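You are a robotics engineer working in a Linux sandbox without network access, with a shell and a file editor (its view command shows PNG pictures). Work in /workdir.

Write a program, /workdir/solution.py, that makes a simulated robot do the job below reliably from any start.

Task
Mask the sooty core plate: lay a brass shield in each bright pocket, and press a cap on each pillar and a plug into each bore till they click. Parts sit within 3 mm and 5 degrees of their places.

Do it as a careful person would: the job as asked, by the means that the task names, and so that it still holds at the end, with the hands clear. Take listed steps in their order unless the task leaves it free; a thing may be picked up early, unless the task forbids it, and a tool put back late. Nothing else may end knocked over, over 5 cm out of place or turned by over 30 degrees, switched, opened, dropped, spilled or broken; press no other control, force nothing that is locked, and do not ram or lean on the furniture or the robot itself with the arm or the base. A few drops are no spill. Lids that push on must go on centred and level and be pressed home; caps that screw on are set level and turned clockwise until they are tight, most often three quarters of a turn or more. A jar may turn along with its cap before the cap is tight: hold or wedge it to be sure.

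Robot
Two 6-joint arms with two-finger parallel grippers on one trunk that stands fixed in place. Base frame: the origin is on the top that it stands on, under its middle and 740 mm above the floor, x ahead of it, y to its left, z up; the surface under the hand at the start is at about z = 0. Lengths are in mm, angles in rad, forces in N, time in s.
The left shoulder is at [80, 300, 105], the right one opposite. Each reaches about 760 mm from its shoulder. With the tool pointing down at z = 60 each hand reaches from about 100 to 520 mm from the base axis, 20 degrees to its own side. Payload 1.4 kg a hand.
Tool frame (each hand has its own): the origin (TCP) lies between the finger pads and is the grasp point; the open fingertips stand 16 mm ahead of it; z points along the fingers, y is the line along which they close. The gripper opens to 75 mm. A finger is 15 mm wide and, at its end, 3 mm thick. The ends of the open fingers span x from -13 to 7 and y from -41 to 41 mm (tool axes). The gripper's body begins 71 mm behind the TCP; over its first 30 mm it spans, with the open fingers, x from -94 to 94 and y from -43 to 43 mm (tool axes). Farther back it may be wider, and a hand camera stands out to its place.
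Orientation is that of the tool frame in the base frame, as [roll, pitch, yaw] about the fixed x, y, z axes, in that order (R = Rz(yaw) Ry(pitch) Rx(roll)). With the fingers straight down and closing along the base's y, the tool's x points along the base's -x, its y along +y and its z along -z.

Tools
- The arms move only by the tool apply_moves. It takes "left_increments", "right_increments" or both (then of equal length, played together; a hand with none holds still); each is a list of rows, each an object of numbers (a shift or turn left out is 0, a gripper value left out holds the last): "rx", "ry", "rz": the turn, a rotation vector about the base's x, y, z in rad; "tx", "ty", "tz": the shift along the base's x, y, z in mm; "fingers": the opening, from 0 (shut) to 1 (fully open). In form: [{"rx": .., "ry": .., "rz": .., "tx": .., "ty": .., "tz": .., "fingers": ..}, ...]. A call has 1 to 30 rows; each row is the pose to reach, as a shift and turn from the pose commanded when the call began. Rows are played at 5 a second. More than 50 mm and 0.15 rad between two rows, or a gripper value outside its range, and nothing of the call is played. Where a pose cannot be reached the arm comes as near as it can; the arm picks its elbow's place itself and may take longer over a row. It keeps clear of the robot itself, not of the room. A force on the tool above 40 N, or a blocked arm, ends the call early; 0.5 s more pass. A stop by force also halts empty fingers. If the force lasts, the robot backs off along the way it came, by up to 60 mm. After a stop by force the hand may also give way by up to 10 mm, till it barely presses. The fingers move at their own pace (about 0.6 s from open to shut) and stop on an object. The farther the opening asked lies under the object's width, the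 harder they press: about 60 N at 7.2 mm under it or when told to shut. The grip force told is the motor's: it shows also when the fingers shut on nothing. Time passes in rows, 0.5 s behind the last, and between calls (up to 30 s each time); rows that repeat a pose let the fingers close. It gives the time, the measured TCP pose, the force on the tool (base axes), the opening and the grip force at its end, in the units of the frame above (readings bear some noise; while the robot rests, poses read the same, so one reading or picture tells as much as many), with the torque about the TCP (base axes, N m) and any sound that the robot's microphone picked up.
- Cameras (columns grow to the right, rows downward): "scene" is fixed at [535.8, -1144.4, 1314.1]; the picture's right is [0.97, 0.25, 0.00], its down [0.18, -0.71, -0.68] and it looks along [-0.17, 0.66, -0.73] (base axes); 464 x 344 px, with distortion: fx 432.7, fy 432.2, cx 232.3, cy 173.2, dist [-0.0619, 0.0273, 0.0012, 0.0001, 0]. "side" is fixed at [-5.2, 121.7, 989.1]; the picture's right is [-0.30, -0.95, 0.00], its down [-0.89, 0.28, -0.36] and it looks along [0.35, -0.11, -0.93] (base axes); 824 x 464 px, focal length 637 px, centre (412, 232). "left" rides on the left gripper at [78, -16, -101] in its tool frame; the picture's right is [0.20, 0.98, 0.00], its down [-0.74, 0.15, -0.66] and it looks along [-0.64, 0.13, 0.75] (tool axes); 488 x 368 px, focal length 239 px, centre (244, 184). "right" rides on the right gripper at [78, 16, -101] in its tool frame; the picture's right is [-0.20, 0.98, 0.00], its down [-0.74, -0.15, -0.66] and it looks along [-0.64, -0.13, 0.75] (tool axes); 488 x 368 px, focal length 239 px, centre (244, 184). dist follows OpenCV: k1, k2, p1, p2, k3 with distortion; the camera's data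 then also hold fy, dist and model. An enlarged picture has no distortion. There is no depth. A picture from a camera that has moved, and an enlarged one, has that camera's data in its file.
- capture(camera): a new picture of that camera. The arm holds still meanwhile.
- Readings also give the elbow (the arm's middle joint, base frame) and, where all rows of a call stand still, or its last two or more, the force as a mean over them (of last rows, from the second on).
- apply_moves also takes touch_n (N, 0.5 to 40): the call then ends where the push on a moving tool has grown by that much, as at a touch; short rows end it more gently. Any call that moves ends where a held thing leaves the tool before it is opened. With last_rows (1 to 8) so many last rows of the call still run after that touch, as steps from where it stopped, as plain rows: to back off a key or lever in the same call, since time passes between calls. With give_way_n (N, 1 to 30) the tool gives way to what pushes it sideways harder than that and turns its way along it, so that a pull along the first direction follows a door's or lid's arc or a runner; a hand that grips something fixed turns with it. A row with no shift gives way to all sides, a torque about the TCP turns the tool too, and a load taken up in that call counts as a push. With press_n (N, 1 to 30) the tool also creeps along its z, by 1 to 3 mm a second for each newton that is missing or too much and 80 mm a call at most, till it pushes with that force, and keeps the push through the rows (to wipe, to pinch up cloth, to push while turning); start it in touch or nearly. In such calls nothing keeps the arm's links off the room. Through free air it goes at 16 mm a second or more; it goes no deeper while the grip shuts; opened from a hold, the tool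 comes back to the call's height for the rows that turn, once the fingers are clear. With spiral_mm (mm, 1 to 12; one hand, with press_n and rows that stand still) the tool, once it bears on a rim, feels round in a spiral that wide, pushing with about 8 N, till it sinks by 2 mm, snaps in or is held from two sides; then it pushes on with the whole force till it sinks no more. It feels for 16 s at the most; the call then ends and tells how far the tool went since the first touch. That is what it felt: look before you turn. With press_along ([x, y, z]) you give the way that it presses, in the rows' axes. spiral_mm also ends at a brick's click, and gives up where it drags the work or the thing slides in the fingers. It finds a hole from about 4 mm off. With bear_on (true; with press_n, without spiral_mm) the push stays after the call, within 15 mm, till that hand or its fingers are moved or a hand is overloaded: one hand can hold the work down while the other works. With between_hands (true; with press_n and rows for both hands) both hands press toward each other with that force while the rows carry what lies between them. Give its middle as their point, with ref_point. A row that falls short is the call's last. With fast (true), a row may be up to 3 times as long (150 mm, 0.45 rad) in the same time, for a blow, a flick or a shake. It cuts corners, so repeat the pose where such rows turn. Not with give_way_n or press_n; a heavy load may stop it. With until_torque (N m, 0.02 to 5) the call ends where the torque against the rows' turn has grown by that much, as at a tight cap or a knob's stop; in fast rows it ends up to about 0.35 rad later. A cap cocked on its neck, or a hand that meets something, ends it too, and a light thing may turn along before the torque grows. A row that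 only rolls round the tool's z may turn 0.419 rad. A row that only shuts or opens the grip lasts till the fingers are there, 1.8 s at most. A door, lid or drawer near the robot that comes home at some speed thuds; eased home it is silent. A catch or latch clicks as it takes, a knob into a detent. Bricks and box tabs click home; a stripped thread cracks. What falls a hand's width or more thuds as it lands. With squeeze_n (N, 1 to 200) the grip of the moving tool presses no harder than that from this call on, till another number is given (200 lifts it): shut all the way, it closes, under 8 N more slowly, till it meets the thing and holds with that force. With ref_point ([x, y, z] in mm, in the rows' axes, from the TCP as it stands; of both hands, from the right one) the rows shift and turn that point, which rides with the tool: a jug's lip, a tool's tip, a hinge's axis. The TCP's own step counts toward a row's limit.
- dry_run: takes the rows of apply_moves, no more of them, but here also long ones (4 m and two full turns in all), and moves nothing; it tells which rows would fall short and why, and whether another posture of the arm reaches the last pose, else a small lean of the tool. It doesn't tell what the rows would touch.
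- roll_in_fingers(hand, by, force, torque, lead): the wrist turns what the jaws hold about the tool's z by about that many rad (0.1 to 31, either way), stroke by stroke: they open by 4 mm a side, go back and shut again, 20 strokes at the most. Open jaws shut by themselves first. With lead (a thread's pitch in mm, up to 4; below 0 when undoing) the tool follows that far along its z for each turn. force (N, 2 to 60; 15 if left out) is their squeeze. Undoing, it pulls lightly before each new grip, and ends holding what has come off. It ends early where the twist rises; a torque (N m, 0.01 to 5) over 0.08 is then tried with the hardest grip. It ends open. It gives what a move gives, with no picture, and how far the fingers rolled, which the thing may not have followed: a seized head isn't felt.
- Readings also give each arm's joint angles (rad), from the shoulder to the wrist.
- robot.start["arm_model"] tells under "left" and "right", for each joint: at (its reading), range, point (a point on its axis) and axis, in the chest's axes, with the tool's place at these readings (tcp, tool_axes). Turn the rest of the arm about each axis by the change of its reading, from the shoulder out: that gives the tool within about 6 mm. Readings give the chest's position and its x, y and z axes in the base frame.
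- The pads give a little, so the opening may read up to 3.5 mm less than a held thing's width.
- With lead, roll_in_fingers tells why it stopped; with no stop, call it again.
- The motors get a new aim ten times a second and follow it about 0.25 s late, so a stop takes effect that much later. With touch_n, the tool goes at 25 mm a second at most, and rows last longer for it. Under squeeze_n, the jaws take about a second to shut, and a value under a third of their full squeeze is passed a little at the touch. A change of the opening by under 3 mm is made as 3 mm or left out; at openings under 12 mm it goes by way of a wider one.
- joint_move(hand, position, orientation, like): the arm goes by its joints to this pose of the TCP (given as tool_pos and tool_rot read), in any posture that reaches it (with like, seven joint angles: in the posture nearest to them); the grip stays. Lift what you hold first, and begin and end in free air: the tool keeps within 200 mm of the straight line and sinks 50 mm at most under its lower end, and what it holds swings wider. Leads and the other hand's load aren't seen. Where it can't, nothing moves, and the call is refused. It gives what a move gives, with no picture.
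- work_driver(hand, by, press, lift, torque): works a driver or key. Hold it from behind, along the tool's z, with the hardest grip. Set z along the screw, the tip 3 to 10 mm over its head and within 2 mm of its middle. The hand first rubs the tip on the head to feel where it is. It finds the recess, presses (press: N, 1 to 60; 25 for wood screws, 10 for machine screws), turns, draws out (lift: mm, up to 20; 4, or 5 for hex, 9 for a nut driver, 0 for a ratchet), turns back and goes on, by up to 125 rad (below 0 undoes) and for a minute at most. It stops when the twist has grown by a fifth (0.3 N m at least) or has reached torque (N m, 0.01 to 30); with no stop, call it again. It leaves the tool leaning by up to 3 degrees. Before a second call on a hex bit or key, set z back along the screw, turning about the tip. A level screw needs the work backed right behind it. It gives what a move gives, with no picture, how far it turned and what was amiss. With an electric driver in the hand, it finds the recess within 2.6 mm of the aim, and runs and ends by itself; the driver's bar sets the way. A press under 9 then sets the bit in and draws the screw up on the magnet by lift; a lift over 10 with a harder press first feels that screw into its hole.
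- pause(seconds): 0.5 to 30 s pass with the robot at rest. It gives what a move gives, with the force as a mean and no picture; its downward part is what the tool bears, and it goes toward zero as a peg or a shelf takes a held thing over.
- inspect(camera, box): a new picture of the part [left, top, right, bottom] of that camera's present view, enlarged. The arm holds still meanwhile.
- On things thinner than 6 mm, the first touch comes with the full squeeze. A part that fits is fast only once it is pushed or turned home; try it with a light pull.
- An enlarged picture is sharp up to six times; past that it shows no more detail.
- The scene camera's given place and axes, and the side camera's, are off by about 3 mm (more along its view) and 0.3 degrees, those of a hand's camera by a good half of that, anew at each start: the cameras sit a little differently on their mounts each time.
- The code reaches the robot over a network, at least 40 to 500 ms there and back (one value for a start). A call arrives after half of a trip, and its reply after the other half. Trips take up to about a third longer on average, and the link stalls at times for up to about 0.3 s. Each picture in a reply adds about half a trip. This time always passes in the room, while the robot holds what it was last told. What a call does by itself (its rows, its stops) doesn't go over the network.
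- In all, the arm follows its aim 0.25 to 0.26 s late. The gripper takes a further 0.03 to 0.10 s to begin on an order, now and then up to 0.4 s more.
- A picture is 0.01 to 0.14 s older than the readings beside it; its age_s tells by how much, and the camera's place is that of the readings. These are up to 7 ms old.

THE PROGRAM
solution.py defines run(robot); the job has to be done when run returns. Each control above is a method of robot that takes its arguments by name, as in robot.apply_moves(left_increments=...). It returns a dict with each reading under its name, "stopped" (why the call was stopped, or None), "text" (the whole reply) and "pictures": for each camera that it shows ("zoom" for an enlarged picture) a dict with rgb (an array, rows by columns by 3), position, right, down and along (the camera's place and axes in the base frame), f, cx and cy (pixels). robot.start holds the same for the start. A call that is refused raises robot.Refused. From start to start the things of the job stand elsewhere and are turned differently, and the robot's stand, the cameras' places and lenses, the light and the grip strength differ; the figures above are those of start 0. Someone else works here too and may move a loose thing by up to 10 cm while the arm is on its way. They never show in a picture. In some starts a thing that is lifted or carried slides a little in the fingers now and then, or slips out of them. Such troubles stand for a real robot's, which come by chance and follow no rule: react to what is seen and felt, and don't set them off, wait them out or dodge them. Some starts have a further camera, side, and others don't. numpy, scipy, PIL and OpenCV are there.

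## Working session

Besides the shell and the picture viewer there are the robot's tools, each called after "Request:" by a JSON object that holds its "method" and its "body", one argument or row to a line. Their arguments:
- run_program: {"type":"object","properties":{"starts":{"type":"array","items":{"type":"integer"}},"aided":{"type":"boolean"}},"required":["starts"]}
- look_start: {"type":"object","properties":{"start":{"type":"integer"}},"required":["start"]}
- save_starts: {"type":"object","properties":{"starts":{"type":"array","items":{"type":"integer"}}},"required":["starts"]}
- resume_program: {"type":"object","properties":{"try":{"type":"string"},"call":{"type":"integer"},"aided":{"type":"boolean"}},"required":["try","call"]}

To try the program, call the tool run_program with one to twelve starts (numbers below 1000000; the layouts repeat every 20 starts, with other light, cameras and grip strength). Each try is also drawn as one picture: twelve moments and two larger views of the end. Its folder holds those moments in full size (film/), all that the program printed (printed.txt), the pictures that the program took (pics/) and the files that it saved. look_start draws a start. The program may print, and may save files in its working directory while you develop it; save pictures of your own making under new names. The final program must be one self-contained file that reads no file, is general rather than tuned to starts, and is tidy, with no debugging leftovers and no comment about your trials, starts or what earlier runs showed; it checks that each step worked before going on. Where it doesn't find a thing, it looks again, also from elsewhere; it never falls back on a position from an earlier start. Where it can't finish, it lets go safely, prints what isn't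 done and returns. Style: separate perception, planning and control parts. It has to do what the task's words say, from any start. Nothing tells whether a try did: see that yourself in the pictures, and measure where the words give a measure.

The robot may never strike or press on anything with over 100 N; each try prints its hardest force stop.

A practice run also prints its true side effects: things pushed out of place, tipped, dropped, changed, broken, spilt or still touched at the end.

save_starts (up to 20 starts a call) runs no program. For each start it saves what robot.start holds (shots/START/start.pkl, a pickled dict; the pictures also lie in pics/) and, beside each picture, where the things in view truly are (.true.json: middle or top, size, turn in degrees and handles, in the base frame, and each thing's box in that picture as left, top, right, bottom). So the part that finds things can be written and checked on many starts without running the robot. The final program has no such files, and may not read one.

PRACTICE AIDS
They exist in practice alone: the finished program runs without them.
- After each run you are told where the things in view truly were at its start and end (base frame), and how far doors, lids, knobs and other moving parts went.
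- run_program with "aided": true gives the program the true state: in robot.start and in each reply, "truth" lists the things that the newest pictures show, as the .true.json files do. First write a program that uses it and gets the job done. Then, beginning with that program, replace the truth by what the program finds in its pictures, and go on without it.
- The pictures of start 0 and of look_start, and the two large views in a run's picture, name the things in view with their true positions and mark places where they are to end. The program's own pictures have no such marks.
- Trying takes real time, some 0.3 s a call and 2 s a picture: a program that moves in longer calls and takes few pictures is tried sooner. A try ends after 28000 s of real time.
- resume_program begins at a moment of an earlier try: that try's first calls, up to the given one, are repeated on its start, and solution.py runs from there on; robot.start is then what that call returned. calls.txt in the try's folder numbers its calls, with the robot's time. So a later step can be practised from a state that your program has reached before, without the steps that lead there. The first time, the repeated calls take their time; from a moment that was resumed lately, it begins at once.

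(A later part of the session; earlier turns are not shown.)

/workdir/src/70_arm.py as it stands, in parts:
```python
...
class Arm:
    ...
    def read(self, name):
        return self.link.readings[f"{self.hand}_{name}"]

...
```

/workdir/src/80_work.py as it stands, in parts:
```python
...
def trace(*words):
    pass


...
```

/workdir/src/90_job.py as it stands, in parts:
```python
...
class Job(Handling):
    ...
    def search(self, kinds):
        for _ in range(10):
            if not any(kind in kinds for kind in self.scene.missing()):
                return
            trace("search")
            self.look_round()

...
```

View /workdir/v/a.png

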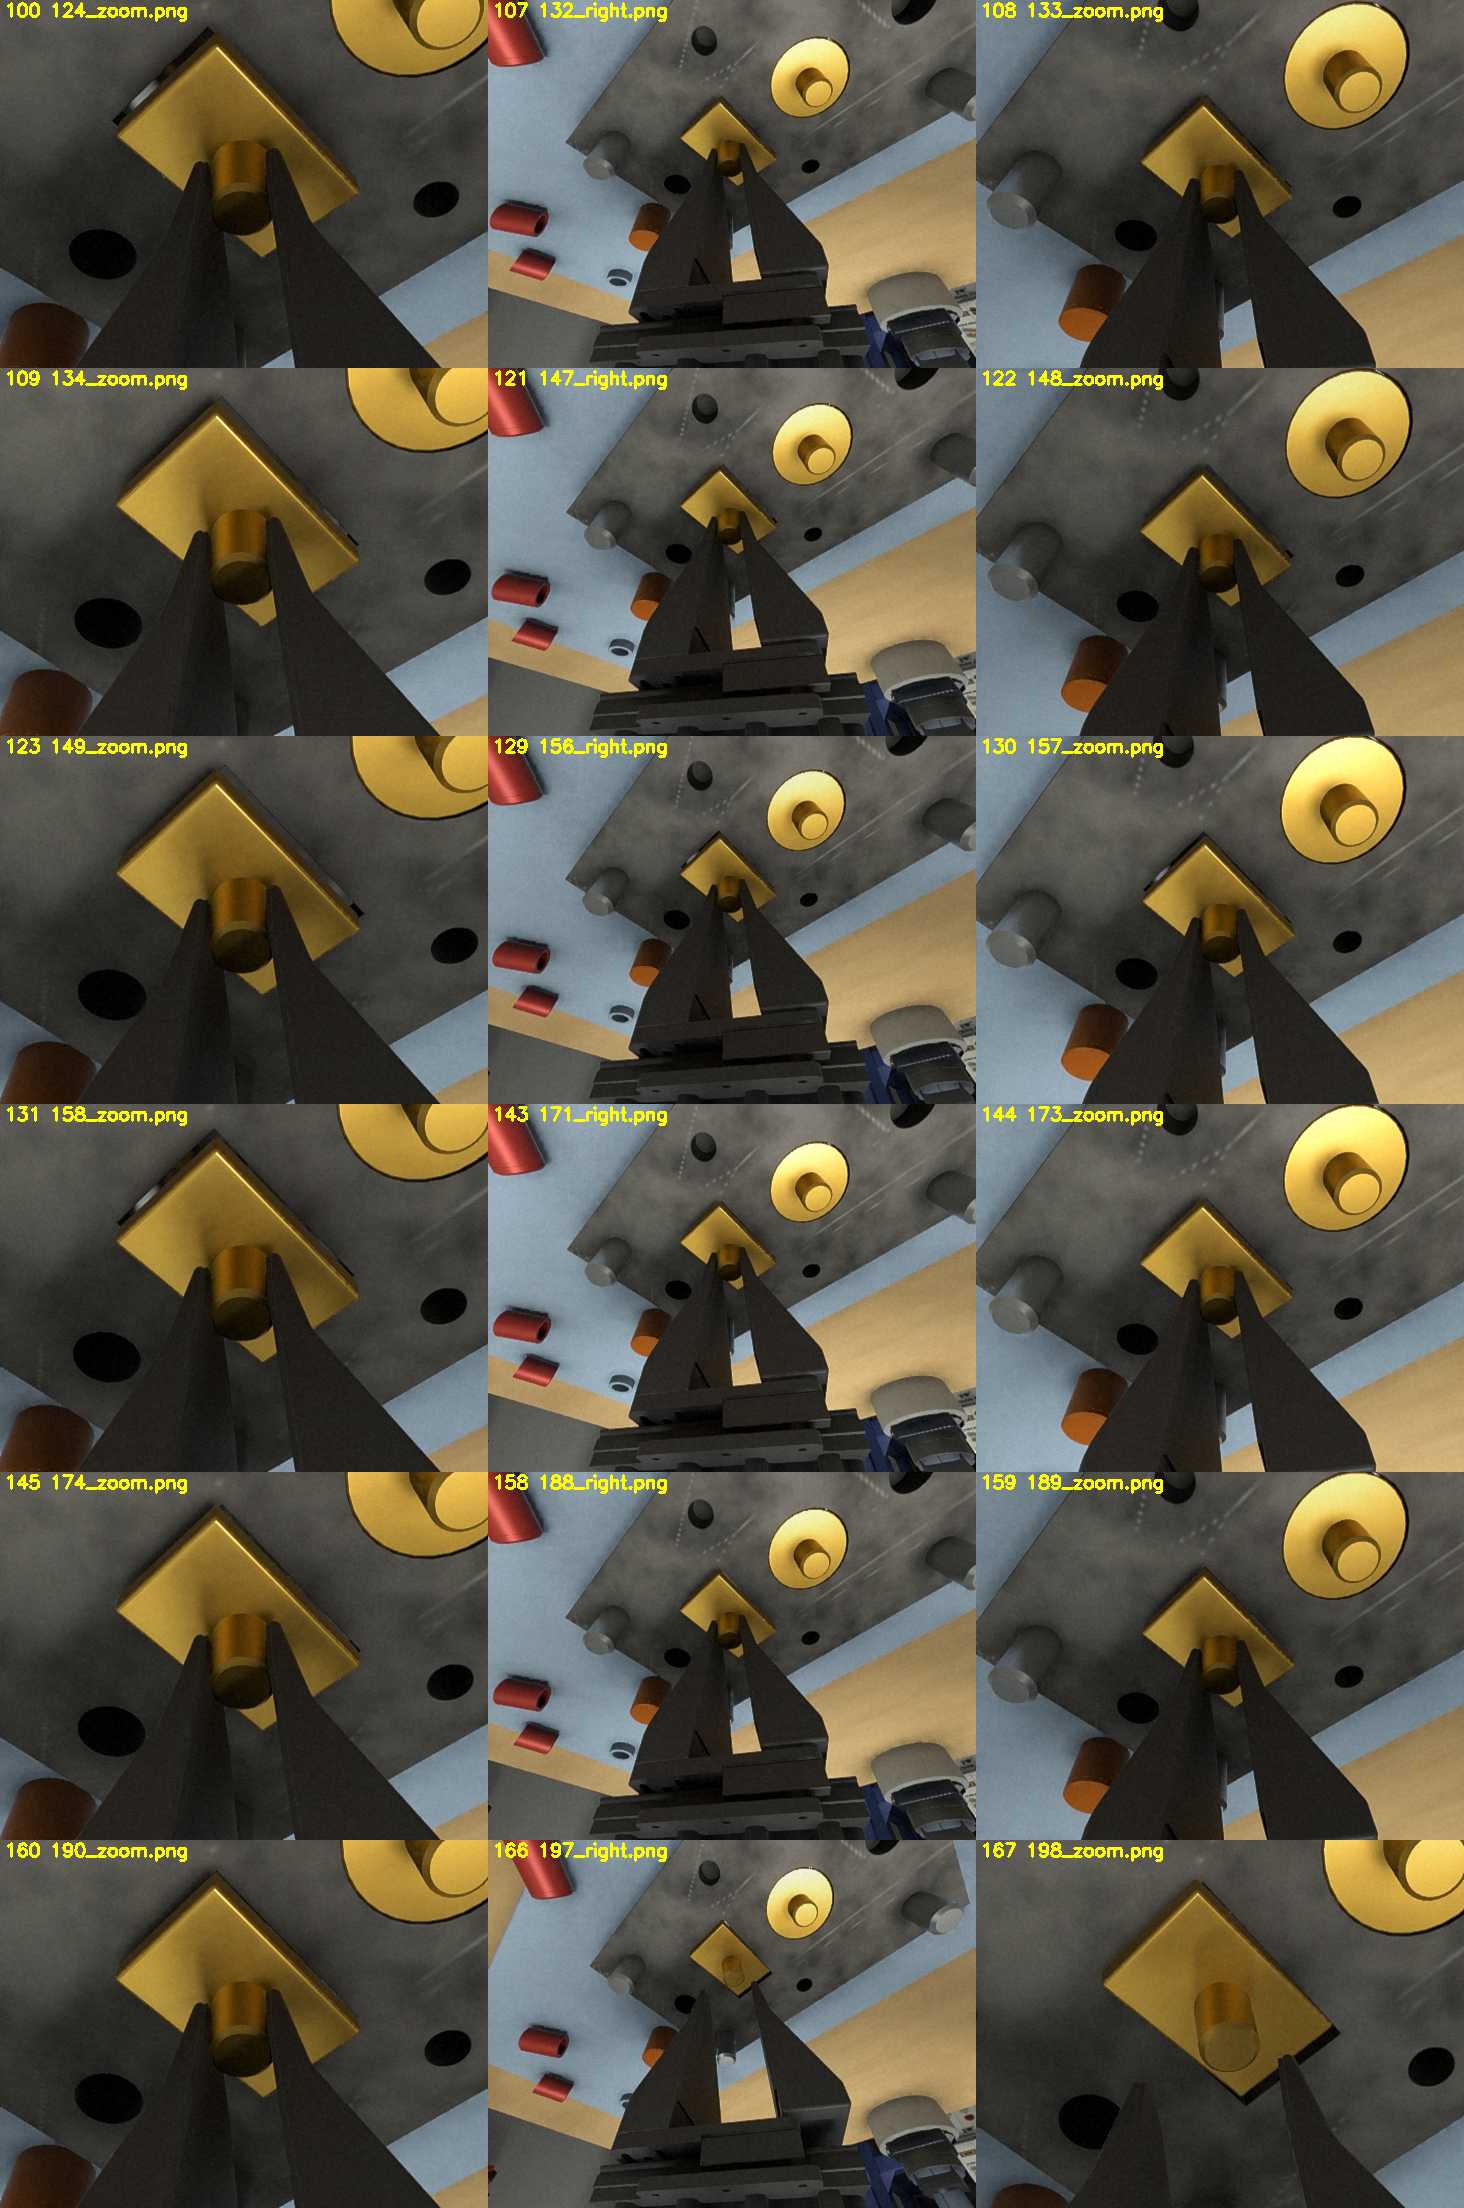

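```bash
cd /workdir && cat > st1.py <<'E'
import glob,re
rows=[]
for f in sorted(glob.glob('runs/*/trace.txt')):
    n=int(f.split('/')[1][:3])
    if n<14: continue
    L=open(f).read().split('\n')
    for i,l in enumerate(L):
        if re.search(r'again (round|oblong) shield',l):
            back=[x for x in L[max(0,i-3):i] if ' sunk ' in x]
            if back:
                tries=0
                j=i
                while j>0 and 'TRANSFER' not in L[j]:
                    tries+= (' sunk ' in L[j]) or (' blocked ' in L[j]); j-=1
                s=[x for x in L[i+1:i+4] if 'settled' in x]
                print(f.split('/')[1], re.search(r'(round|oblong)',l).group(1), 'tries',tries, re.sub(r'.*sunk','sunk',back[-1])[:32], '|', re.sub(r'.*settled','',s[0]) if s else None)
E
python st1.py; cat src/20_shapes.py | head -60
```

```text
014_start10 round tries 1 sunk [-0.6  -0.55 -0.99] 0.12 [  |  [ -0.59 -27.71  30.  ] 0.00 0.82
014_start10 oblong tries 1 sunk [ 0.03 -0.57 -1.44] 0.13 [3 |  [ 0.01 27.94 29.99] 0.00 0.61
014_start11 round tries 1 sunk [-0.06  0.2  -0.91] 0.40 [  |  [  0.07 -28.04  30.  ] 0.00 0.97
014_start11 oblong tries 2 sunk [ 0.39 -1.5  -1.66] 0.29 [2 |  [ 0.06 27.82 30.  ] 0.00 0.70
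014_start13 round tries 1 sunk [-0.8   0.72 -1.14] 0.23 [- |  [ -0.05 -28.08  29.99] 0.01 0.65
014_start13 oblong tries 1 sunk [-0.32  0.45 -0.98] 0.19 [  |  [ 0.44 28.06 30.  ] 0.00 0.51
014_start17 round tries 1 sunk [ 0.15 -0.03 -0.19] 0.05 [  |  [  0.03 -28.01  30.  ] 0.00 0.85
014_start17 oblong tries 1 sunk [-0.33 -0.04 -1.18] 0.32 [2 |  [ 0.1  27.93 30.  ] 0.01 0.87
014_start18 round tries 1 sunk [ 0.43 -0.58 -2.22] 0.38 [3 |  [ -0.21 -28.41  29.99] 0.01 0.85
014_start18 oblong tries 1 sunk [-1.16  0.69 -1.52] 0.45 [1 |  [ 0.34 28.09 30.  ] 0.00 0.60
014_start4 round tries 1 sunk [ 1.    0.26 -2.4 ] 0.27 [  |  [ -0.02 -27.62  30.  ] 0.01 0.86
014_start4 oblong tries 2 sunk [ 1.03  0.56 -1.4 ] 0.07 [2 |  [ 0.02 28.12 30.  ] 0.01 0.79
014_start8 round tries 1 sunk [-0.14  0.03 -0.02] 0.13 [  |  [ -0.35 -28.03  29.99] 0.01 0.79
014_start8 oblong tries 1 sunk [-0.64 -0.08 -1.59] 0.14 [0 |  [ 0.02 27.91 29.99] 0.01 0.50
015_start0 round tries 1 sunk [-0.4   0.63 -1.08] 0.47 [  |  [ -0.06 -27.61  29.99] 0.01 0.51
015_start0 oblong tries 1 sunk [ 0.86 -0.14 -0.81] 0.16 [  |  [-0.33 28.14 30.41] 1.81 0.89
015_start12 round tries 1 sunk [ 0.06  0.06 -0.24] 0.07 [  |  [  0.15 -28.07  29.99] 0.01 0.85
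015_start12 oblong tries 1 sunk [-0.04  0.2  -0.77] 0.34 [2 |  [ 0.11 28.11 30.  ] 0.01 0.86
015_start14 round tries 1 sunk [-0.02 -0.03 -0.49] 0.28 [  |  [  0.05 -28.11  30.  ] 0.00 0.80
015_start14 oblong tries 1 sunk [ 0.95 -0.79 -1.52] 0.21 [3 |  [ 0.09 27.8  30.  ] 0.00 0.78
015_start15 round tries 1 sunk [-0.29  0.44 -0.58] 0.11 [  |  [ -0.44 -27.73  30.  ] 0.00 0.81
015_start15 oblong tries 4 sunk [-0.49 -0.83 -1.9 ] 0.10 [- |  [ 0.15 27.83 30.  ] 0.00 0.63
015_start16 round tries 1 sunk [ 0.13  0.33 -1.57] 0.41 [  |  [ -0.16 -27.85  29.99] 0.01 0.88
015_start16 oblong tries 1 sunk [ 0.7   0.07 -1.27] 0.34 [  |  [ 0.03 28.09 29.99] 0.00 0.56
015_start19 round tries 1 sunk [-0.2  -0.22 -0.47] 0.37 [  |  [  0.33 -28.01  30.  ] 0.00 0.73
015_start19 oblong tries 1 sunk [ 0.18  0.41 -1.35] 0.47 [  |  [ 0.11 28.04 30.  ] 0.01 0.75
015_start2 round tries 1 sunk [ 0.52  1.11 -1.3 ] 0.33 [  |  [  0.23 -28.05  29.99] 0.01 0.76
015_start2 oblong tries 1 sunk [ 0.41  0.81 -0.19] 0.18 [2 |  [-0.17 28.07 30.  ] 0.00 0.87
015_start7 round tries 1 sunk [ 0.19  0.26 -1.33] 0.30 [  |  [ -0.01 -27.88  30.  ] 0.00 0.94
015_start7 oblong tries 2 sunk [ 0.73 -0.63 -0.89] 0.10 [  |  [ 0.09 27.94 30.  ] 0.01 0.86
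015_start9 round tries 1 sunk [ 0.93  0.87 -1.53] 0.40 [  |  [  0.05 -27.94  30.  ] 0.00 0.96
015_start9 oblong tries 1 sunk [-0.8  -0.54 -1.29] 0.15 [3 |  [ 0.11 27.88 30.  ] 0.00 0.74
016_start21 round tries 1 sunk [-0.09  1.32 -2.5 ] 0.51 [  |  [ -0.3  -27.61  30.  ] 0.01 0.86
016_start21 oblong tries 1 sunk [-0.66 -0.31 -1.3 ] 0.34 [2 |  [-0.04 27.93 29.99] 0.01 0.60
016_start23 round tries 1 sunk [ 0.62 -0.   -0.65] 0.11 [  |  [  0.38 -28.19  29.99] 0.01 0.55
016_start23 oblong tries 2 sunk [-0.48  0.59 -0.9 ] 0.14 [3 |  [ 0.43 28.17 30.  ] 0.00 0.56
016_start24 round tries 2 sunk [ 0.76  0.31 -2.5 ] 0.15 [  |  [ -0.14 -27.68  29.99] 0.01 0.84
016_start24 oblong tries 2 sunk [ 0.32 -1.35 -0.96] 0.23 [1 |  [ 0.03 27.73 30.  ] 0.00 0.65
016_start25 round tries 1 sunk [ 0.86 -0.12 -2.35] 0.20 [  |  [ -0.31 -28.13  29.99] 0.00 0.91
016_start25 oblong tries 2 sunk [-1.48  0.26 -1.36] 0.16 [1 |  [ 0.5 28.1 30. ] 0.00 0.55
016_start26 round tries 1 sunk [ 0.31 -0.16 -1.41] 0.20 [  |  [ -0.08 -28.23  30.  ] 0.00 0.83
016_start26 oblong tries 1 sunk [-1.05  0.5  -1.43] 0.10 [1 |  [ 0.46 28.14 30.  ] 0.01 0.71
016_start28 round tries 1 sunk [ 0.06 -0.67 -0.94] 0.33 [  |  [ -0.21 -28.37  30.  ] 0.00 0.44
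016_start28 oblong tries 2 sunk [ 0.16 -1.3  -1.98] 0.24 [3 |  [ 0.09 27.85 30.  ] 0.00 0.62
016_start30 round tries 1 sunk [-0.63  1.04 -3.09] 0.27 [- |  [ -0.3  -27.94  30.  ] 0.01 0.85
016_start30 oblong tries 1 sunk [-0.77  0.86 -1.38] 0.54 [4 |  [ 0.34 28.15 30.  ] 0.00 0.55
016_start31 round tries 1 sunk [-0.03  1.27 -1.58] 0.34 [  |  [ -0.24 -27.79  30.  ] 0.00 0.88
016_start31 oblong tries 1 sunk [ 0.61  0.57 -0.57] 0.25 [3 |  [ 0.29 28.08 30.  ] 0.00 0.91
016_start32 round tries 1 sunk [0.57 0.35 1.64] 0.23 [ 3.3 |  [  0.45 -27.7   30.  ] 0.01 0.72
016_start32 oblong tries 1 sunk [ 0.46 -0.37 -1.31] 0.08 [3 |  [-0.02 27.76 30.  ] 0.01 0.85
016_start33 round tries 1 sunk [-0.12  0.61 -1.19] 0.48 [  |  [  0.28 -28.04  29.99] 0.01 0.68
016_start33 oblong tries 1 sunk [-0.96  0.31 -1.29] 0.32 [3 |  [-0.01 27.99 29.99] 0.01 0.60
016_start34 round tries 1 sunk [-0.12  0.79 -1.7 ] 0.39 [  |  [ -0.36 -27.72  30.  ] 0.01 0.81
016_start34 oblong tries 1 sunk [ 0.1   0.79 -1.08] 0.17 [2 |  [ 0.15 28.27 30.  ] 0.01 0.62
016_start35 round tries 1 sunk [-0.2   0.43  0.35] 0.52 [  |  [ -0.26 -27.73  30.  ] 0.00 0.80
016_start35 oblong tries 2 sunk [ 0.8  -0.82 -1.32] 0.15 [  |  [ 0.3  27.73 30.  ] 0.00 0.68
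017_start4 oblong tries 1 sunk [ 0.3   0.41 -0.87] 0.34 [2 |  [-0.09 28.27 29.99] 0.01 0.81
017_start4 round tries 1 sunk [-0.   -0.48 -1.45] 0.36 [  |  [ -0.15 -28.25  30.  ] 0.00 0.55
017_start9 oblong tries 1 sunk [-0.04  0.28 -2.99] 0.32 [1 |  [-0.19 27.97 29.99] 0.01 0.64
017_start9 round tries 1 sunk [-0.41  1.17 -1.4 ] 0.18 [  |  [ -0.29 -27.65  30.  ] 0.00 0.85
018_start12 round tries 1 sunk [0.25 0.34 0.1 ] 0.10 [ 3.  |  [ -0.25 -27.84  30.  ] 0.01 0.82
018_start12 oblong tries 1 sunk [ 0.03  1.88 -1.66] 0.24 [  |  [-0.05 28.15 29.99] 0.01 0.69
018_start13 round tries 1 sunk [-0.41  0.83 -1.67] 0.33 [  |  [ -0.38 -27.77  30.  ] 0.01 0.51
018_start13 oblong tries 1 sunk [-0.02  0.39 -1.26] 0.24 [2 |  [ 0.07 28.02 29.99] 0.01 0.65
018_start6 round tries 1 sunk [ 0.17  0.03 -2.01] 0.30 [  |  [ -0.22 -28.2   29.99] 0.01 0.74
018_start6 oblong tries 1 sunk [-0.62 -0.05 -0.93] 0.05 [1 |  [ 0.43 27.92 29.99] 0.00 0.66
018_start9 round tries 1 sunk [ 0.33 -0.34  2.04] 0.19 [  |  [  0.17 -27.75  30.  ] 0.00 0.79
018_start9 oblong tries 1 sunk [ 0.11 -1.21 -1.22] 0.15 [  |  [ 0.05 27.77 30.  ] 0.00 0.66
020_start40 round tries 1 sunk [-0.78 -0.1  -0.46] 0.02 [  |  [ -0.39 -27.82  30.  ] 0.00 0.79
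020_start40 oblong tries 1 sunk [-0.83  0.39 -0.64] 0.19 [  |  [-0.01 27.9  29.99] 0.01 0.53
020_start57 round tries 1 sunk [-0.32 -0.68 -1.15] 0.33 [  |  [ -0.05 -28.25  30.  ] 0.00 0.94
020_start57 oblong tries 1 sunk [ 0.47  0.51 -0.73] 0.18 [4 |  [ 0.15 28.07 30.  ] 0.01 0.85
024_start100 round tries 1 sunk [-0.38  0.42 -1.43] 0.29 [  |  [ -0.16 -27.72  29.99] 0.01 0.67
024_start100 oblong tries 4 sunk [1.16 1.07 2.25] 0.72 [0.8  |  [ 0.16 27.25 31.96] 1.80 0.53
024_start104 round tries 1 sunk [ 0.61 -0.24 -1.56] 0.42 [  |  [  0.14 -27.92  30.  ] 0.00 0.75
024_start104 oblong tries 1 sunk [ 0.92  0.02 -0.48] 0.15 [2 |  [-0.53 27.89 30.  ] 0.00 0.71
024_start108 round tries 1 sunk [ 0.44  0.15 -1.01] 0.11 [  |  [  0.26 -28.16  29.99] 0.01 0.75
024_start108 oblong tries 1 sunk [ 0.23  0.75 -1.3 ] 0.31 [1 |  [ 0.19 28.13 29.99] 0.01 0.67
024_start109 round tries 1 sunk [ 1.45  0.03 -0.34] 0.69 [- |  [  0.22 -28.35  30.  ] 0.01 0.85
024_start109 oblong tries 1 sunk [-0.28  0.58 -3.52] 0.33 [2 |  [ 0.47 28.01 30.  ] 0.00 0.52
024_start112 round tries 1 sunk [-0.6  -1.14  2.33] 0.50 [  |  [  0.14 -27.44  30.  ] 0.00 0.63
024_start112 oblong tries 1 sunk [ 0.78  0.81 -0.18] 0.30 [3 |  [ 0.2  28.11 30.  ] 0.00 0.67
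024_start113 round tries 1 sunk [ 0.61  1.66 -0.44] 0.41 [3 |  [  0.32 -27.78  30.  ] 0.00 0.75
024_start113 oblong tries 1 sunk [ 0.58  0.81 -1.16] 0.32 [2 |  [ 0.24 27.79 30.  ] 0.00 0.52
024_start114 round tries 1 sunk [-1.08  0.44 -1.41] 0.29 [  |  [ -0.24 -27.57  30.  ] 0.00 0.85
024_start114 oblong tries 2 sunk [-0.02 -1.54 -1.52] 0.33 [  |  [ 0.1  27.79 30.  ] 0.00 0.71
024_start117 round tries 2 sunk [ 0.55  0.23 -1.53] 0.06 [  |  [  0.08 -28.01  30.  ] 0.00 0.88
024_start117 oblong tries 1 sunk [ 0.92  0.75 -0.89] 0.32 [1 |  [ 0.01 27.92 30.  ] 0.00 0.92
024_start118 round tries 1 sunk [ 0.51 -0.19 -2.81] 0.18 [3 |  [ -0.32 -27.89  29.99] 0.01 0.72
024_start118 oblong tries 1 sunk [ 0.57  0.21 -0.12] 0.30 [4 |  [ 0.01 27.99 30.  ] 0.01 0.88
024_start121 round tries 1 sunk [ 0.11  0.78 -2.22] 0.43 [  |  [ -0.1  -27.64  30.01] 0.01 0.91
024_start121 oblong tries 1 sunk [ 1.01 -1.43 -1.07] 0.43 [- |  [ 0.33 28.37 30.  ] 0.00 0.55
024_start130 round tries 1 sunk [-0.17 -1.35 -0.57] 0.18 [  |  [ -0.23 -28.    30.  ] 0.00 0.85
024_start130 oblong tries 1 sunk [ 0.54 -1.12 -1.22] 0.17 [5 |  [-0.06 28.44 30.  ] 0.00 0.51
024_start137 round tries 1 sunk [ 0.78 -0.01 -2.02] 0.20 [  |  [  0.29 -28.16  30.  ] 0.01 0.84
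024_start137 oblong tries 1 sunk [ 0.35 -0.44 -1.47] 0.29 [1 |  [ 0.01 27.96 30.  ] 0.01 0.91
# ----------------------------------------------------------------------------
# Shapes of the hand, the fixture and the parts.  The work frame lies on the
# table under the plate's middle, x across the plate, y along it, z up.
# ----------------------------------------------------------------------------


class Convex:
    """A convex solid, kept as its corners and its face planes."""

    def __init__(self, corners, planes=None):
        self.corners = np.asarray(corners, float)
        if planes is None:
            planes = np.unique(ConvexHull(self.corners).equations.round(5), axis=0)
        self.planes = planes

    def moved(self, matrix):
        normals = self.planes[:, :3] @ matrix[:3, :3].T
        planes = np.column_stack([normals, self.planes[:, 3] - normals @ matrix[:3, 3]])
        return Convex(carry(matrix, self.corners), planes)

    def hides(self, eye, points, margin=0.0):
        """Which points the solid, grown by the margin, hides from the eye."""
        start = self.planes[:, :3] @ eye + self.planes[:, 3] - margin
        rate = (points - eye) @ self.planes[:, :3].T
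        share = -start / np.where(abs(rate) < 1e-9, 1e-9, rate)
        enter = np.where(rate <= -1e-9, share, 0.0).max(1)
        leave = np.where(rate > -1e-9, share, 1.0).min(1)
        return np.maximum(enter, 0.0) < np.minimum(leave, 1.0)


def circle(radius, height, centre=(0.0, 0.0), count=36):
    angles = np.arange(count) * 2 * np.pi / count
    return np.column_stack([centre[0] + radius * np.cos(angles), centre[1] + radius * np.sin(angles),
                            np.full(count, float(height))])


def rectangle(half, height, centre=(0.0, 0.0)):
    signs = np.array([[1, 1], [-1, 1], [-1, -1], [1, -1]], float)
    return np.column_stack([signs * half + centre, np.full(4, float(height))])


def turned(profile, centre=(0.0, 0.0), count=36):
    return Convex(np.vstack([circle(r, z, centre, count) for r, z in profile]))


def block(half, low, high, centre=(0.0, 0.0)):
    return Convex(np.vstack([rectangle(half, low, centre), rectangle(half, high, centre)]))


BOARD_HALF, BOARD_TOP = np.array([130.0, 330.0]), 12.0
PLATE_HALF, PLATE_TOP = np.array([70.0, 105.0]), 36.0
PILLAR_TOP, PILLAR_CHAMFER = 66.3, 1.9
POCKET_FLOOR = 30.0
RING_TOP = 22.0
RINGS = ((-60.0, 270.0, 10.4, 14.4), (80.0, -275.0, 10.4, 14.4),
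         (5.0, -190.0, 6.9, 10.9), (-70.0, -275.0, 6.9, 10.9))
PILLARS = ((48.0, 80.0, 8.0), (-48.0, 80.0, 8.0), (-48.0, -80.0, 8.0), (48.0, -80.0, 11.0))
BORES = ((50.0, 0.0, 6.0), (-50.0, 0.0, 6.0), (0.0, 80.0, 9.5), (0.0, -80.0, 9.5))
ROUND_POCKET = (0.0, -28.0, 20.5)
OBLONG_POCKET = (0.0, 28.0, np.array([25.5, 16.5]))
```

```bash
cd /workdir && cat src/45_parts.py
```

```text
# ----------------------------------------------------------------------------
# Perception: finding the parts by colour and fitting their shapes
# ----------------------------------------------------------------------------

# Hues are the logarithms of red and blue over green, counted from the board's hue.
TABLE_HUE = np.array([0.31, -0.46])
# Mixes of red, green and blue that are higher on a part than on anything around it.
TINTS = {"red": (1.0, -1.5, 0.0), "orange": (0.9, -0.7, -1.0), "brass": (-0.25, 1.1, -1.5),
         "blue": (-0.4, -0.9, 0.9), "green": (-0.9, 1.0, -0.6)}


def hues(picture):
    rgb = cv2.GaussianBlur(picture.rgb, (0, 0), 0.7) + 4.0
    return np.log(rgb[..., ::2] / rgb[..., 1:2]), rgb


def board_hue(picture):
    """The board's hue under this camera's colour cast: the bluest common hue that has the table's beside it."""
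    hue, rgb = hues(picture)
    hue = hue[(rgb[..., 1] > 70.0) & (rgb.max(2) < 252.0)]

    def support(centre, width):
        return np.exp(-0.5 * np.sum((hue[::7] - centre) ** 2, 1) / width**2).sum()

    choices = [np.array([red, blue]) for red in np.arange(-0.32, 0.1, 0.02) for blue in np.arange(-0.1, 0.3, 0.02)]
    best = max(choices, key=lambda choice: support(choice, 0.02) * (support(choice + TABLE_HUE, 0.05) + 20.0))
    near = hue[np.linalg.norm(hue - best, axis=1) < 0.06]
    return np.median(near, 0) if len(near) else best


def colour_masks(picture):
    """Where each colour of interest shows."""
    hue, rgb = hues(picture)
    hue = hue - picture.cast
    red, blue = hue[..., 0], hue[..., 1]
    rules = {"red": (red > 0.5) & (blue > -0.62 * red),
             "orange": (red > np.maximum(0.47, 0.32 - 0.23 * blue)) & (blue < -0.62 * red),
             "brass": (red > -0.05) & (red < 0.32 - 0.23 * blue) & (blue < -0.42 - 0.9 * np.minimum(red, 0.4)),
             "board": (np.hypot(red, blue) < 0.1) & (rgb[..., 1] > 45.0),
             "glare": rgb[..., :2].min(2) > 240.0,
             "blue": (blue > 0.22) & (red < 0.15),
             "green": (red < -0.15) & (blue < -0.1) & (red + blue < -0.45)}
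    masks = {colour: rule & (rgb.max(2) > 20.0) for colour, rule in rules.items()}
    return dict(masks, dark=rgb.max(2) < 32.0)


class View:
    """A picture whose camera has been placed, with the solids that may hide parts from it."""

    def __init__(self, picture, camera, screens):
        self.picture, self.camera, self.screens = picture, camera, screens
        self.eye = camera[:3, 3]
        self.masks = colour_masks(picture)
        self.covered = self.shadow(screens, 0.01 * picture.f)
        self.near_covered = self.shadow(screens, 0.07 * picture.f)

    def project(self, points):
        return self.picture.project(self.camera, points)

    def scale_at(self, point):
        """Pixels to the millimetre."""
        return self.picture.f / max((point - self.eye) @ self.camera[:3, 2], 1.0)

    def point_at(self, pixel, height):
        ray = self.picture.rays(self.camera, pixel)
        return self.eye + ray * (height - self.eye[2]) / min(ray[2], -1e-3)

    def in_the_open(self, pixel):
        """Whether a part at this pixel would show nearly whole."""
        size = int(15.0 * self.scale_at(self.point_at(pixel, BOARD_TOP + 13.0)))
        column, row = np.rint(pixel).astype(int)
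        return (self.picture.contains(pixel, size)
                and self.covered[row - size:row + size + 1, column - size:column + size + 1].mean() < 0.15)

    def shadow(self, solids, margin=0.0):
        """The pixels that these solids take up."""
        image = np.zeros(self.picture.rgb.shape[:2], np.uint8)
        for solid in solids:
            ahead = (solid.corners - self.eye) @ self.camera[:3, 2] > 5.0
            if ahead.sum() > 2:
                outline = cv2.convexHull(np.clip(self.project(solid.corners[ahead]) * 8, -4e4, 4e4).astype(np.int32))
                cv2.fillConvexPoly(image, outline, 1, shift=3)
                if margin >= 0.5:
                    cv2.polylines(image, [outline], True, 1, int(2 * margin), shift=3)
        return image > 0


def part_outline(part, eye, far_side):
    """The outline of a part.

    A shield's sides mirror what is round them, so its upper face is taken; its near edges gleam,
    so the far ones alone may be asked for.
    """
    kind, solids, tint = part.kind, part.solids, np.array(TINTS[part.kind.colour])
    if kind.face is not None and unit(eye - part.middle) @ part.place[:3, 2] > 0.3:
        face = loop_edges(carry(part.place, kind.face), 1.0, -tint).unhidden(eye, solids[1:], 0.6)
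        nearness = np.sum(np.cross(face.tangents, part.place[:3, 2]) * unit(eye - face.points), 1)
        return face[nearness < 0.15] if far_side else face
    pieces = []
    for solid in solids:
        edges = outline_edges(solid, eye, 1.0, -tint)
        beyond = eye + 2.0 * (edges.points - eye)
        for other in solids:
            if other is not solid:
                keep = ~other.hides(eye, beyond, 0.4)
                edges, beyond = edges[keep], beyond[keep]
        pieces.append(edges)
    return Edges.joined(pieces)


def part_edges(part, view, far_side=False):
    """The outline of a part, less what is hidden."""
    edges = part_outline(part, view.eye, far_side)
    edges = edges.unhidden(view.eye, view.screens, 1.0).unhidden(view.eye, [PLATE], -1.5)
    across = edges.tangents @ view.camera[:3, :2]
    edges.group = np.round(np.arctan2(across[:, 1], across[:, 0]) * 4 / np.pi).astype(int) % 8
    return edges


def with_local_contrast(edges, view, width):
    """The edges, each looking for the change of colour that is seen across it."""
    pixels, normals = edge_normals(view.picture, view.camera, edges)
    sides = pixels[:, None] + normals[:, None] * (width * np.array([[-1.0], [-1.5], [1.0], [1.5]]))
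    colours = view.picture.colours_at(sides)
    change = colours[:, 2:].sum(1) - colours[:, :2].sum(1)
    fitting = np.sum(change * edges.rise, 1, keepdims=True) > 0
    rise = np.where(fitting, 0.6 * unit(change) + 0.3 * edges.rise, edges.rise)
    return Edges(edges.points, edges.tangents, rise, edges.group)


def fit_part(guess, view, doubt, reach=3.0, far_side=False):
    """Refine a part's place.  `doubt` is the covariance of its middle and axes; `reach` is in mm."""
    kind, prior = guess.kind, np.linalg.inv(doubt)
    to_foot = pose(np.eye(3), -kind.middle)
    start = centred = guess.place @ inverse(to_foot)
    finest = 0.15 if kind.face is None else 0.3
    for span, tolerance in ((reach, reach / 2), (reach, reach / 3), (0.6 * reach, reach / 5),
                            (1.2, 0.35), (0.8, 0.05 + finest), (0.6, finest), (0.6, finest)):
        scale = view.scale_at(centred[:3, 3])
        edges = part_edges(Part(kind, centred @ to_foot), view, far_side)
        if span < 1.0 and len(edges):
            edges = with_local_contrast(edges, view, 1.0 + 0.4 * scale)
        edges, normals, misses, clear = match_edges(view.picture, view.camera, edges, int(span * scale) + 2)
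        if len(misses) < 12:
            return replace(guess, share=0.0)
        rates = point_rates(view.picture, view.camera, edges.points, normals)
        rates = np.column_stack([rates, np.cross(edges.points - centred[:3, 3], rates)])
        step, _, weights = robust_step(rates, misses, clear, edges.group, np.hypot(tolerance * scale, 0.5),
                                       prior, difference(start, centred))
        centred = nudged(centred, step)
    return replace(guess, place=centred @ to_foot, share=weights.mean())


def doubt_of(shift, swing, axes=np.eye(3)):
    """A covariance from the spreads along and about these axes."""
    frame = np.kron(np.eye(2), axes)
    return frame * np.concatenate([np.broadcast_to(shift, 3), np.broadcast_to(swing, 3)]) ** 2 @ frame.T


def likely_axes(kind):
    """Ways in which a part may have come to rest."""
    headings = np.arange(16) * np.pi / 8
    spins = (0.0, np.pi / 2) if kind.oblong else (0.0,)
    level = [rot(2, heading) @ rot(1, tilt) for tilt in (0.0, np.pi)
             for heading in (np.arange(12) * np.pi / 12 if kind.oblong else (0.0,))]
    tilts = (1.05, np.pi / 2, 2.1) if kind.clicks else (0.4, np.pi / 2, 2.2)
    return level + [rot(2, heading) @ rot(1, tilt) @ rot(2, spin)
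                    for tilt in tilts for heading in headings for spin in spins]


def rough_places(kind, view, mask, pixel, count):
    """The places near a pixel at which the part's shadow fits the mask best."""
    spot = view.point_at(pixel, BOARD_TOP + 13.0)
    spot = view.point_at(pixel, ground_height(spot) + 13.0)
    shrink = 20.0 / (kind.radius * view.scale_at(spot))
    warp = np.column_stack([shrink * np.eye(2), 56.0 - shrink * np.asarray(pixel)])
    evidence = np.where(mask, 1.0, np.where(view.covered, 0.0, -1.0)).astype(np.float32)
    evidence = cv2.warpAffine(cv2.GaussianBlur(evidence, (0, 0), 0.4 / shrink), warp, (112, 112))
    ranked = []
    for axes in likely_axes(kind):
        part = Part(kind, resting(kind, axes, spot))
        centre = view.project(part.middle)
        stencil = np.zeros((65, 65), np.uint8)
        for solid in kind.solids:
            corners = (view.project(carry(part.place, solid.corners)) - centre) * shrink + 32.0
            cv2.fillConvexPoly(stencil, cv2.convexHull((corners * 8).astype(np.int32)), 1, shift=3)
        fringe = cv2.dilate(stencil, np.ones((7, 7))) - stencil
        scores = cv2.matchTemplate(evidence, (stencil - 0.6 * fringe).astype(np.float32), cv2.TM_CCORR)
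        _, score, _, corner = cv2.minMaxLoc(scores)
        middle = view.point_at(pixel + (np.array(corner) - 24.0) / shrink, part.middle[2])
        ranked.append((score, Part(kind, shifted(part.place, middle - part.middle))))
    return [part for _, part in sorted(ranked, key=lambda entry: -entry[0])[:count]]


def flipped(part):
    """The part turned end for end about the middle of its thickest piece."""
    heights = part.kind.solids[-1].corners[:, 2]
    return replace(part, place=part.place @ pose(rot(0, np.pi), (heights.min() + heights.max()) * UP))


def end_in_view(part, view, spots):
    """Whether the top of a cap or of a plug's head faces the camera, and the pixels of spots (x, y) on the near end.

    Spots that do not show well are not numbers.
    """
    heights = part.kind.solids[-1].corners[:, 2]
    ends = carry(part.place, np.outer((heights.min(), heights.max()), UP))
    facing = unit(view.eye - ends.mean(0)) @ part.place[:3, 2]
    points = ends[int(facing > 0)] + spots[:, :2] @ part.place[:3, :2].T
    pixels = view.project(points)
    seen = view.picture.contains(pixels) & (abs(facing) > 0.3)
    for screen in view.screens:
        seen &= ~screen.hides(view.eye, points, 1.0)
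    return facing > 0, np.where(seen[:, None], pixels, np.nan)


def with_mouth_checked(part, view):
    """A cap turned end for end if the end that faces the camera says so: its mouth is dark.

    One that is down over a pillar can only be mouth first.  It takes a clear view to overrule what is known.
    """
    for upright in (part, flipped(part)):
        if seat_near(upright) is not None and upright.place[2, 3] < PILLAR_TOP - 6.0:
            return replace(upright, end_known=True)
    kind, lights = part.kind, []
    least_spots, least_share, dark, plain = (32, 0.5, 0.66, 0.9) if part.end_known else (20, 0.0, 0.75, 0.85)
    for radius in (0.65 * kind.mouth, 0.6 * kind.mouth + 0.4 * kind.grip_radius):
        top_shows, pixels = end_in_view(part, view, circle(radius, 0.0))
        pixels = pixels[~np.isnan(pixels[:, 0])]
        if len(pixels) < least_spots or part.share < least_share:
            return part
        lights.append(np.median(view.picture.colours_at(pixels[None])[..., 0]) + 1.0)
    ratio = lights[0] / lights[1]
    if dark < ratio < plain:
        return part
    return replace(flipped(part) if (ratio < 0.8) == top_shows else part, end_known=True)


def right_end_shows(plug, view):
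    """From -1 to 1: how well the end that faces the camera suits a plug.  Its top is plain, its stem is not."""
    spots = np.vstack([circle(radius, 0.0, count=int(80 * radius)) for radius in np.arange(0.1, 0.75, 0.06)])[:, :2]
    top_shows, pixels = end_in_view(plug, view, plug.kind.grip_radius * spots)
    seen = ~np.isnan(pixels[:, 0])
    if seen.mean() < 0.6:
        return 0.0
    light = cv2.GaussianBlur(view.picture.rgb.max(2), (0, 0), 0.3 * view.scale_at(plug.middle))
    pixels, (x, y) = pixels[None, seen].astype(np.float32), spots[seen].T
    light = np.log(cv2.remap(light, pixels[..., 0], pixels[..., 1], cv2.INTER_LINEAR)[0] + 6.0)
    shading = np.column_stack([np.ones_like(x), x, y, x * x, x * y, y * y])
    pattern = light - shading @ np.linalg.lstsq(shading, light, rcond=None)[0]
    patterned = np.clip(np.log(np.ptp(np.percentile(pattern, (8, 92))) / 0.22) / 0.6, -1.0, 1.0)
    return -patterned if top_shows else patterned


def with_ends_checked(part, view, mask):
    """The part, turned end for end if that suits the picture better."""
    if part.kind.mouth:
        return with_mouth_checked(part, view)
    if not part.kind.clicks:
        return part
    other = fit_part(flipped(part), view, doubt_of(4.0, 0.15), 2.5)
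    merits = [fit.share + overlap(fit, view, mask) + 0.14 * right_end_shows(fit, view) for fit in (part, other)]
    lead = merits[0] - merits[1]
    if -lead > part.end_lead:
        return replace(other, end_lead=min(-lead, 0.35))
    return replace(part, end_lead=np.clip(lead, part.end_lead, 0.35))


def overlap(part, view, mask):
    """How well the part's shadow and the patch of colour under it agree, from 0 to 1; dark pixels tell little."""
    solids = part.solids
    if ground_height(part.middle) == PLATE_TOP:
        solids = [Convex(np.maximum(solid.corners, (-np.inf, -np.inf, PLATE_TOP)), solid.planes) for solid in solids]
    shadow, around = view.shadow(solids), view.shadow(solids, 4.0 * view.scale_at(part.middle))
    bare = shadow & ~mask & ~view.covered
    return (mask & shadow).sum() / max((mask & around).sum() + bare.sum() - 0.8 * (bare & view.masks["dark"]).sum(), 1)


def convincing(part, view, mask):
    """Whether edges and colour together show that the part is there."""
    agreement = overlap(part, view, mask)
    trace("  fit", part.share, agreement)
    return part.share > 0.3 and agreement > 0.6 and part.share + agreement > 1.12


def fit_on_seat(kind, seat, view, mask):
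    """The part as it would stand on a seat, at the height that suits the picture best."""
    guesses = [Part(kind, pose(np.eye(3), seat + height * UP)) for height in np.arange(0.0, kind.entry + 2.0, 2.0)]
    guess = max(guesses, key=lambda part: overlap(part, view, mask))
    aside, swing = (0.4, 0.04) if kind.clicks else (1.0, 0.08)
    return fit_part(guess, view, doubt_of((aside, aside, 4.0), swing), 2.5)


def fit_level(guess, view):
    """Refine the place of a part whose height and tilt are known."""
    return fit_part(guess, view, doubt_of((2.0, 2.0, 0.05), (0.001, 0.001, 0.1)), 2.5, guess.kind.oblong)


def fit_held(guess, view, mask, tool):
    """The part as it sits in the fingers; it may have slid down in them or, less likely, have swung."""
    kind, axes = guess.kind, tool[:3, :3]
    spin = np.pad(0.04**2 * np.outer(*2 * [guess.place[:3, 2]]), (3, 0))
    if kind.clicks:
        doubt = doubt_of((1.5, 1.0, 1.5), (0.01, 0.05, 0.01), axes)
    else:
        doubt = doubt_of((0.04, 0.04, 2.0), 0.001) + doubt_of((0.0, 0.5, 0.0), 0.0, axes)
    fits = [fit_part(replace(guess, place=shifted(guess.place, -slide * UP)), view, doubt + spin, 2.0, kind.oblong)
            for slide in (0.0, 2.0, 4.5)]
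    merits = [fit.share + overlap(fit, view, mask) - 0.03 * i for i, fit in enumerate(fits)]
    if max(merits) < 1.35:
        fits.append(fit_part(guess, view, doubt_of((6.0, 1.0, 6.0), (0.01, 0.3, 0.01), axes) + spin, 7.0))
        merits.append(fits[-1].share + overlap(fits[-1], view, mask) - 0.2)
    return fits[np.argmax(merits)]


def recognise(kinds, view, mask, pixel):
    """The part that best explains the patch of colour round a pixel."""
    fits = []
    for kind in kinds:
        for guess in rough_places(kind, view, mask, pixel, 8):
            part = fit_part(guess, view, doubt_of(12.0, 0.35))
            sunk = abs(carry(part.place, kind.corners)[:, 2].min() - ground_height(part.middle))
            fits.append((part.share + 2.0 * overlap(part, view, mask) - 0.02 * max(sunk - 14.0, 0.0)
                         + 0.1 * (part.tilt < 0.2), part))
        for seat in kind.seats + kind.holders:
            if np.linalg.norm(view.project(seat + kind.grip) - pixel) < 35.0 * view.scale_at(seat):
                part = fit_on_seat(kind, seat, view, mask)
                fits.append((part.share + 2.0 * overlap(part, view, mask) + 0.15, part))
    part = max(fits, key=lambda entry: entry[0])[1]
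    checked = with_ends_checked(replace(part, end_known=not part.kind.mouth), view, mask)
    return fit_part(checked, view, doubt_of(12.0, 0.35), 1.2) if part.kind.mouth else checked
```

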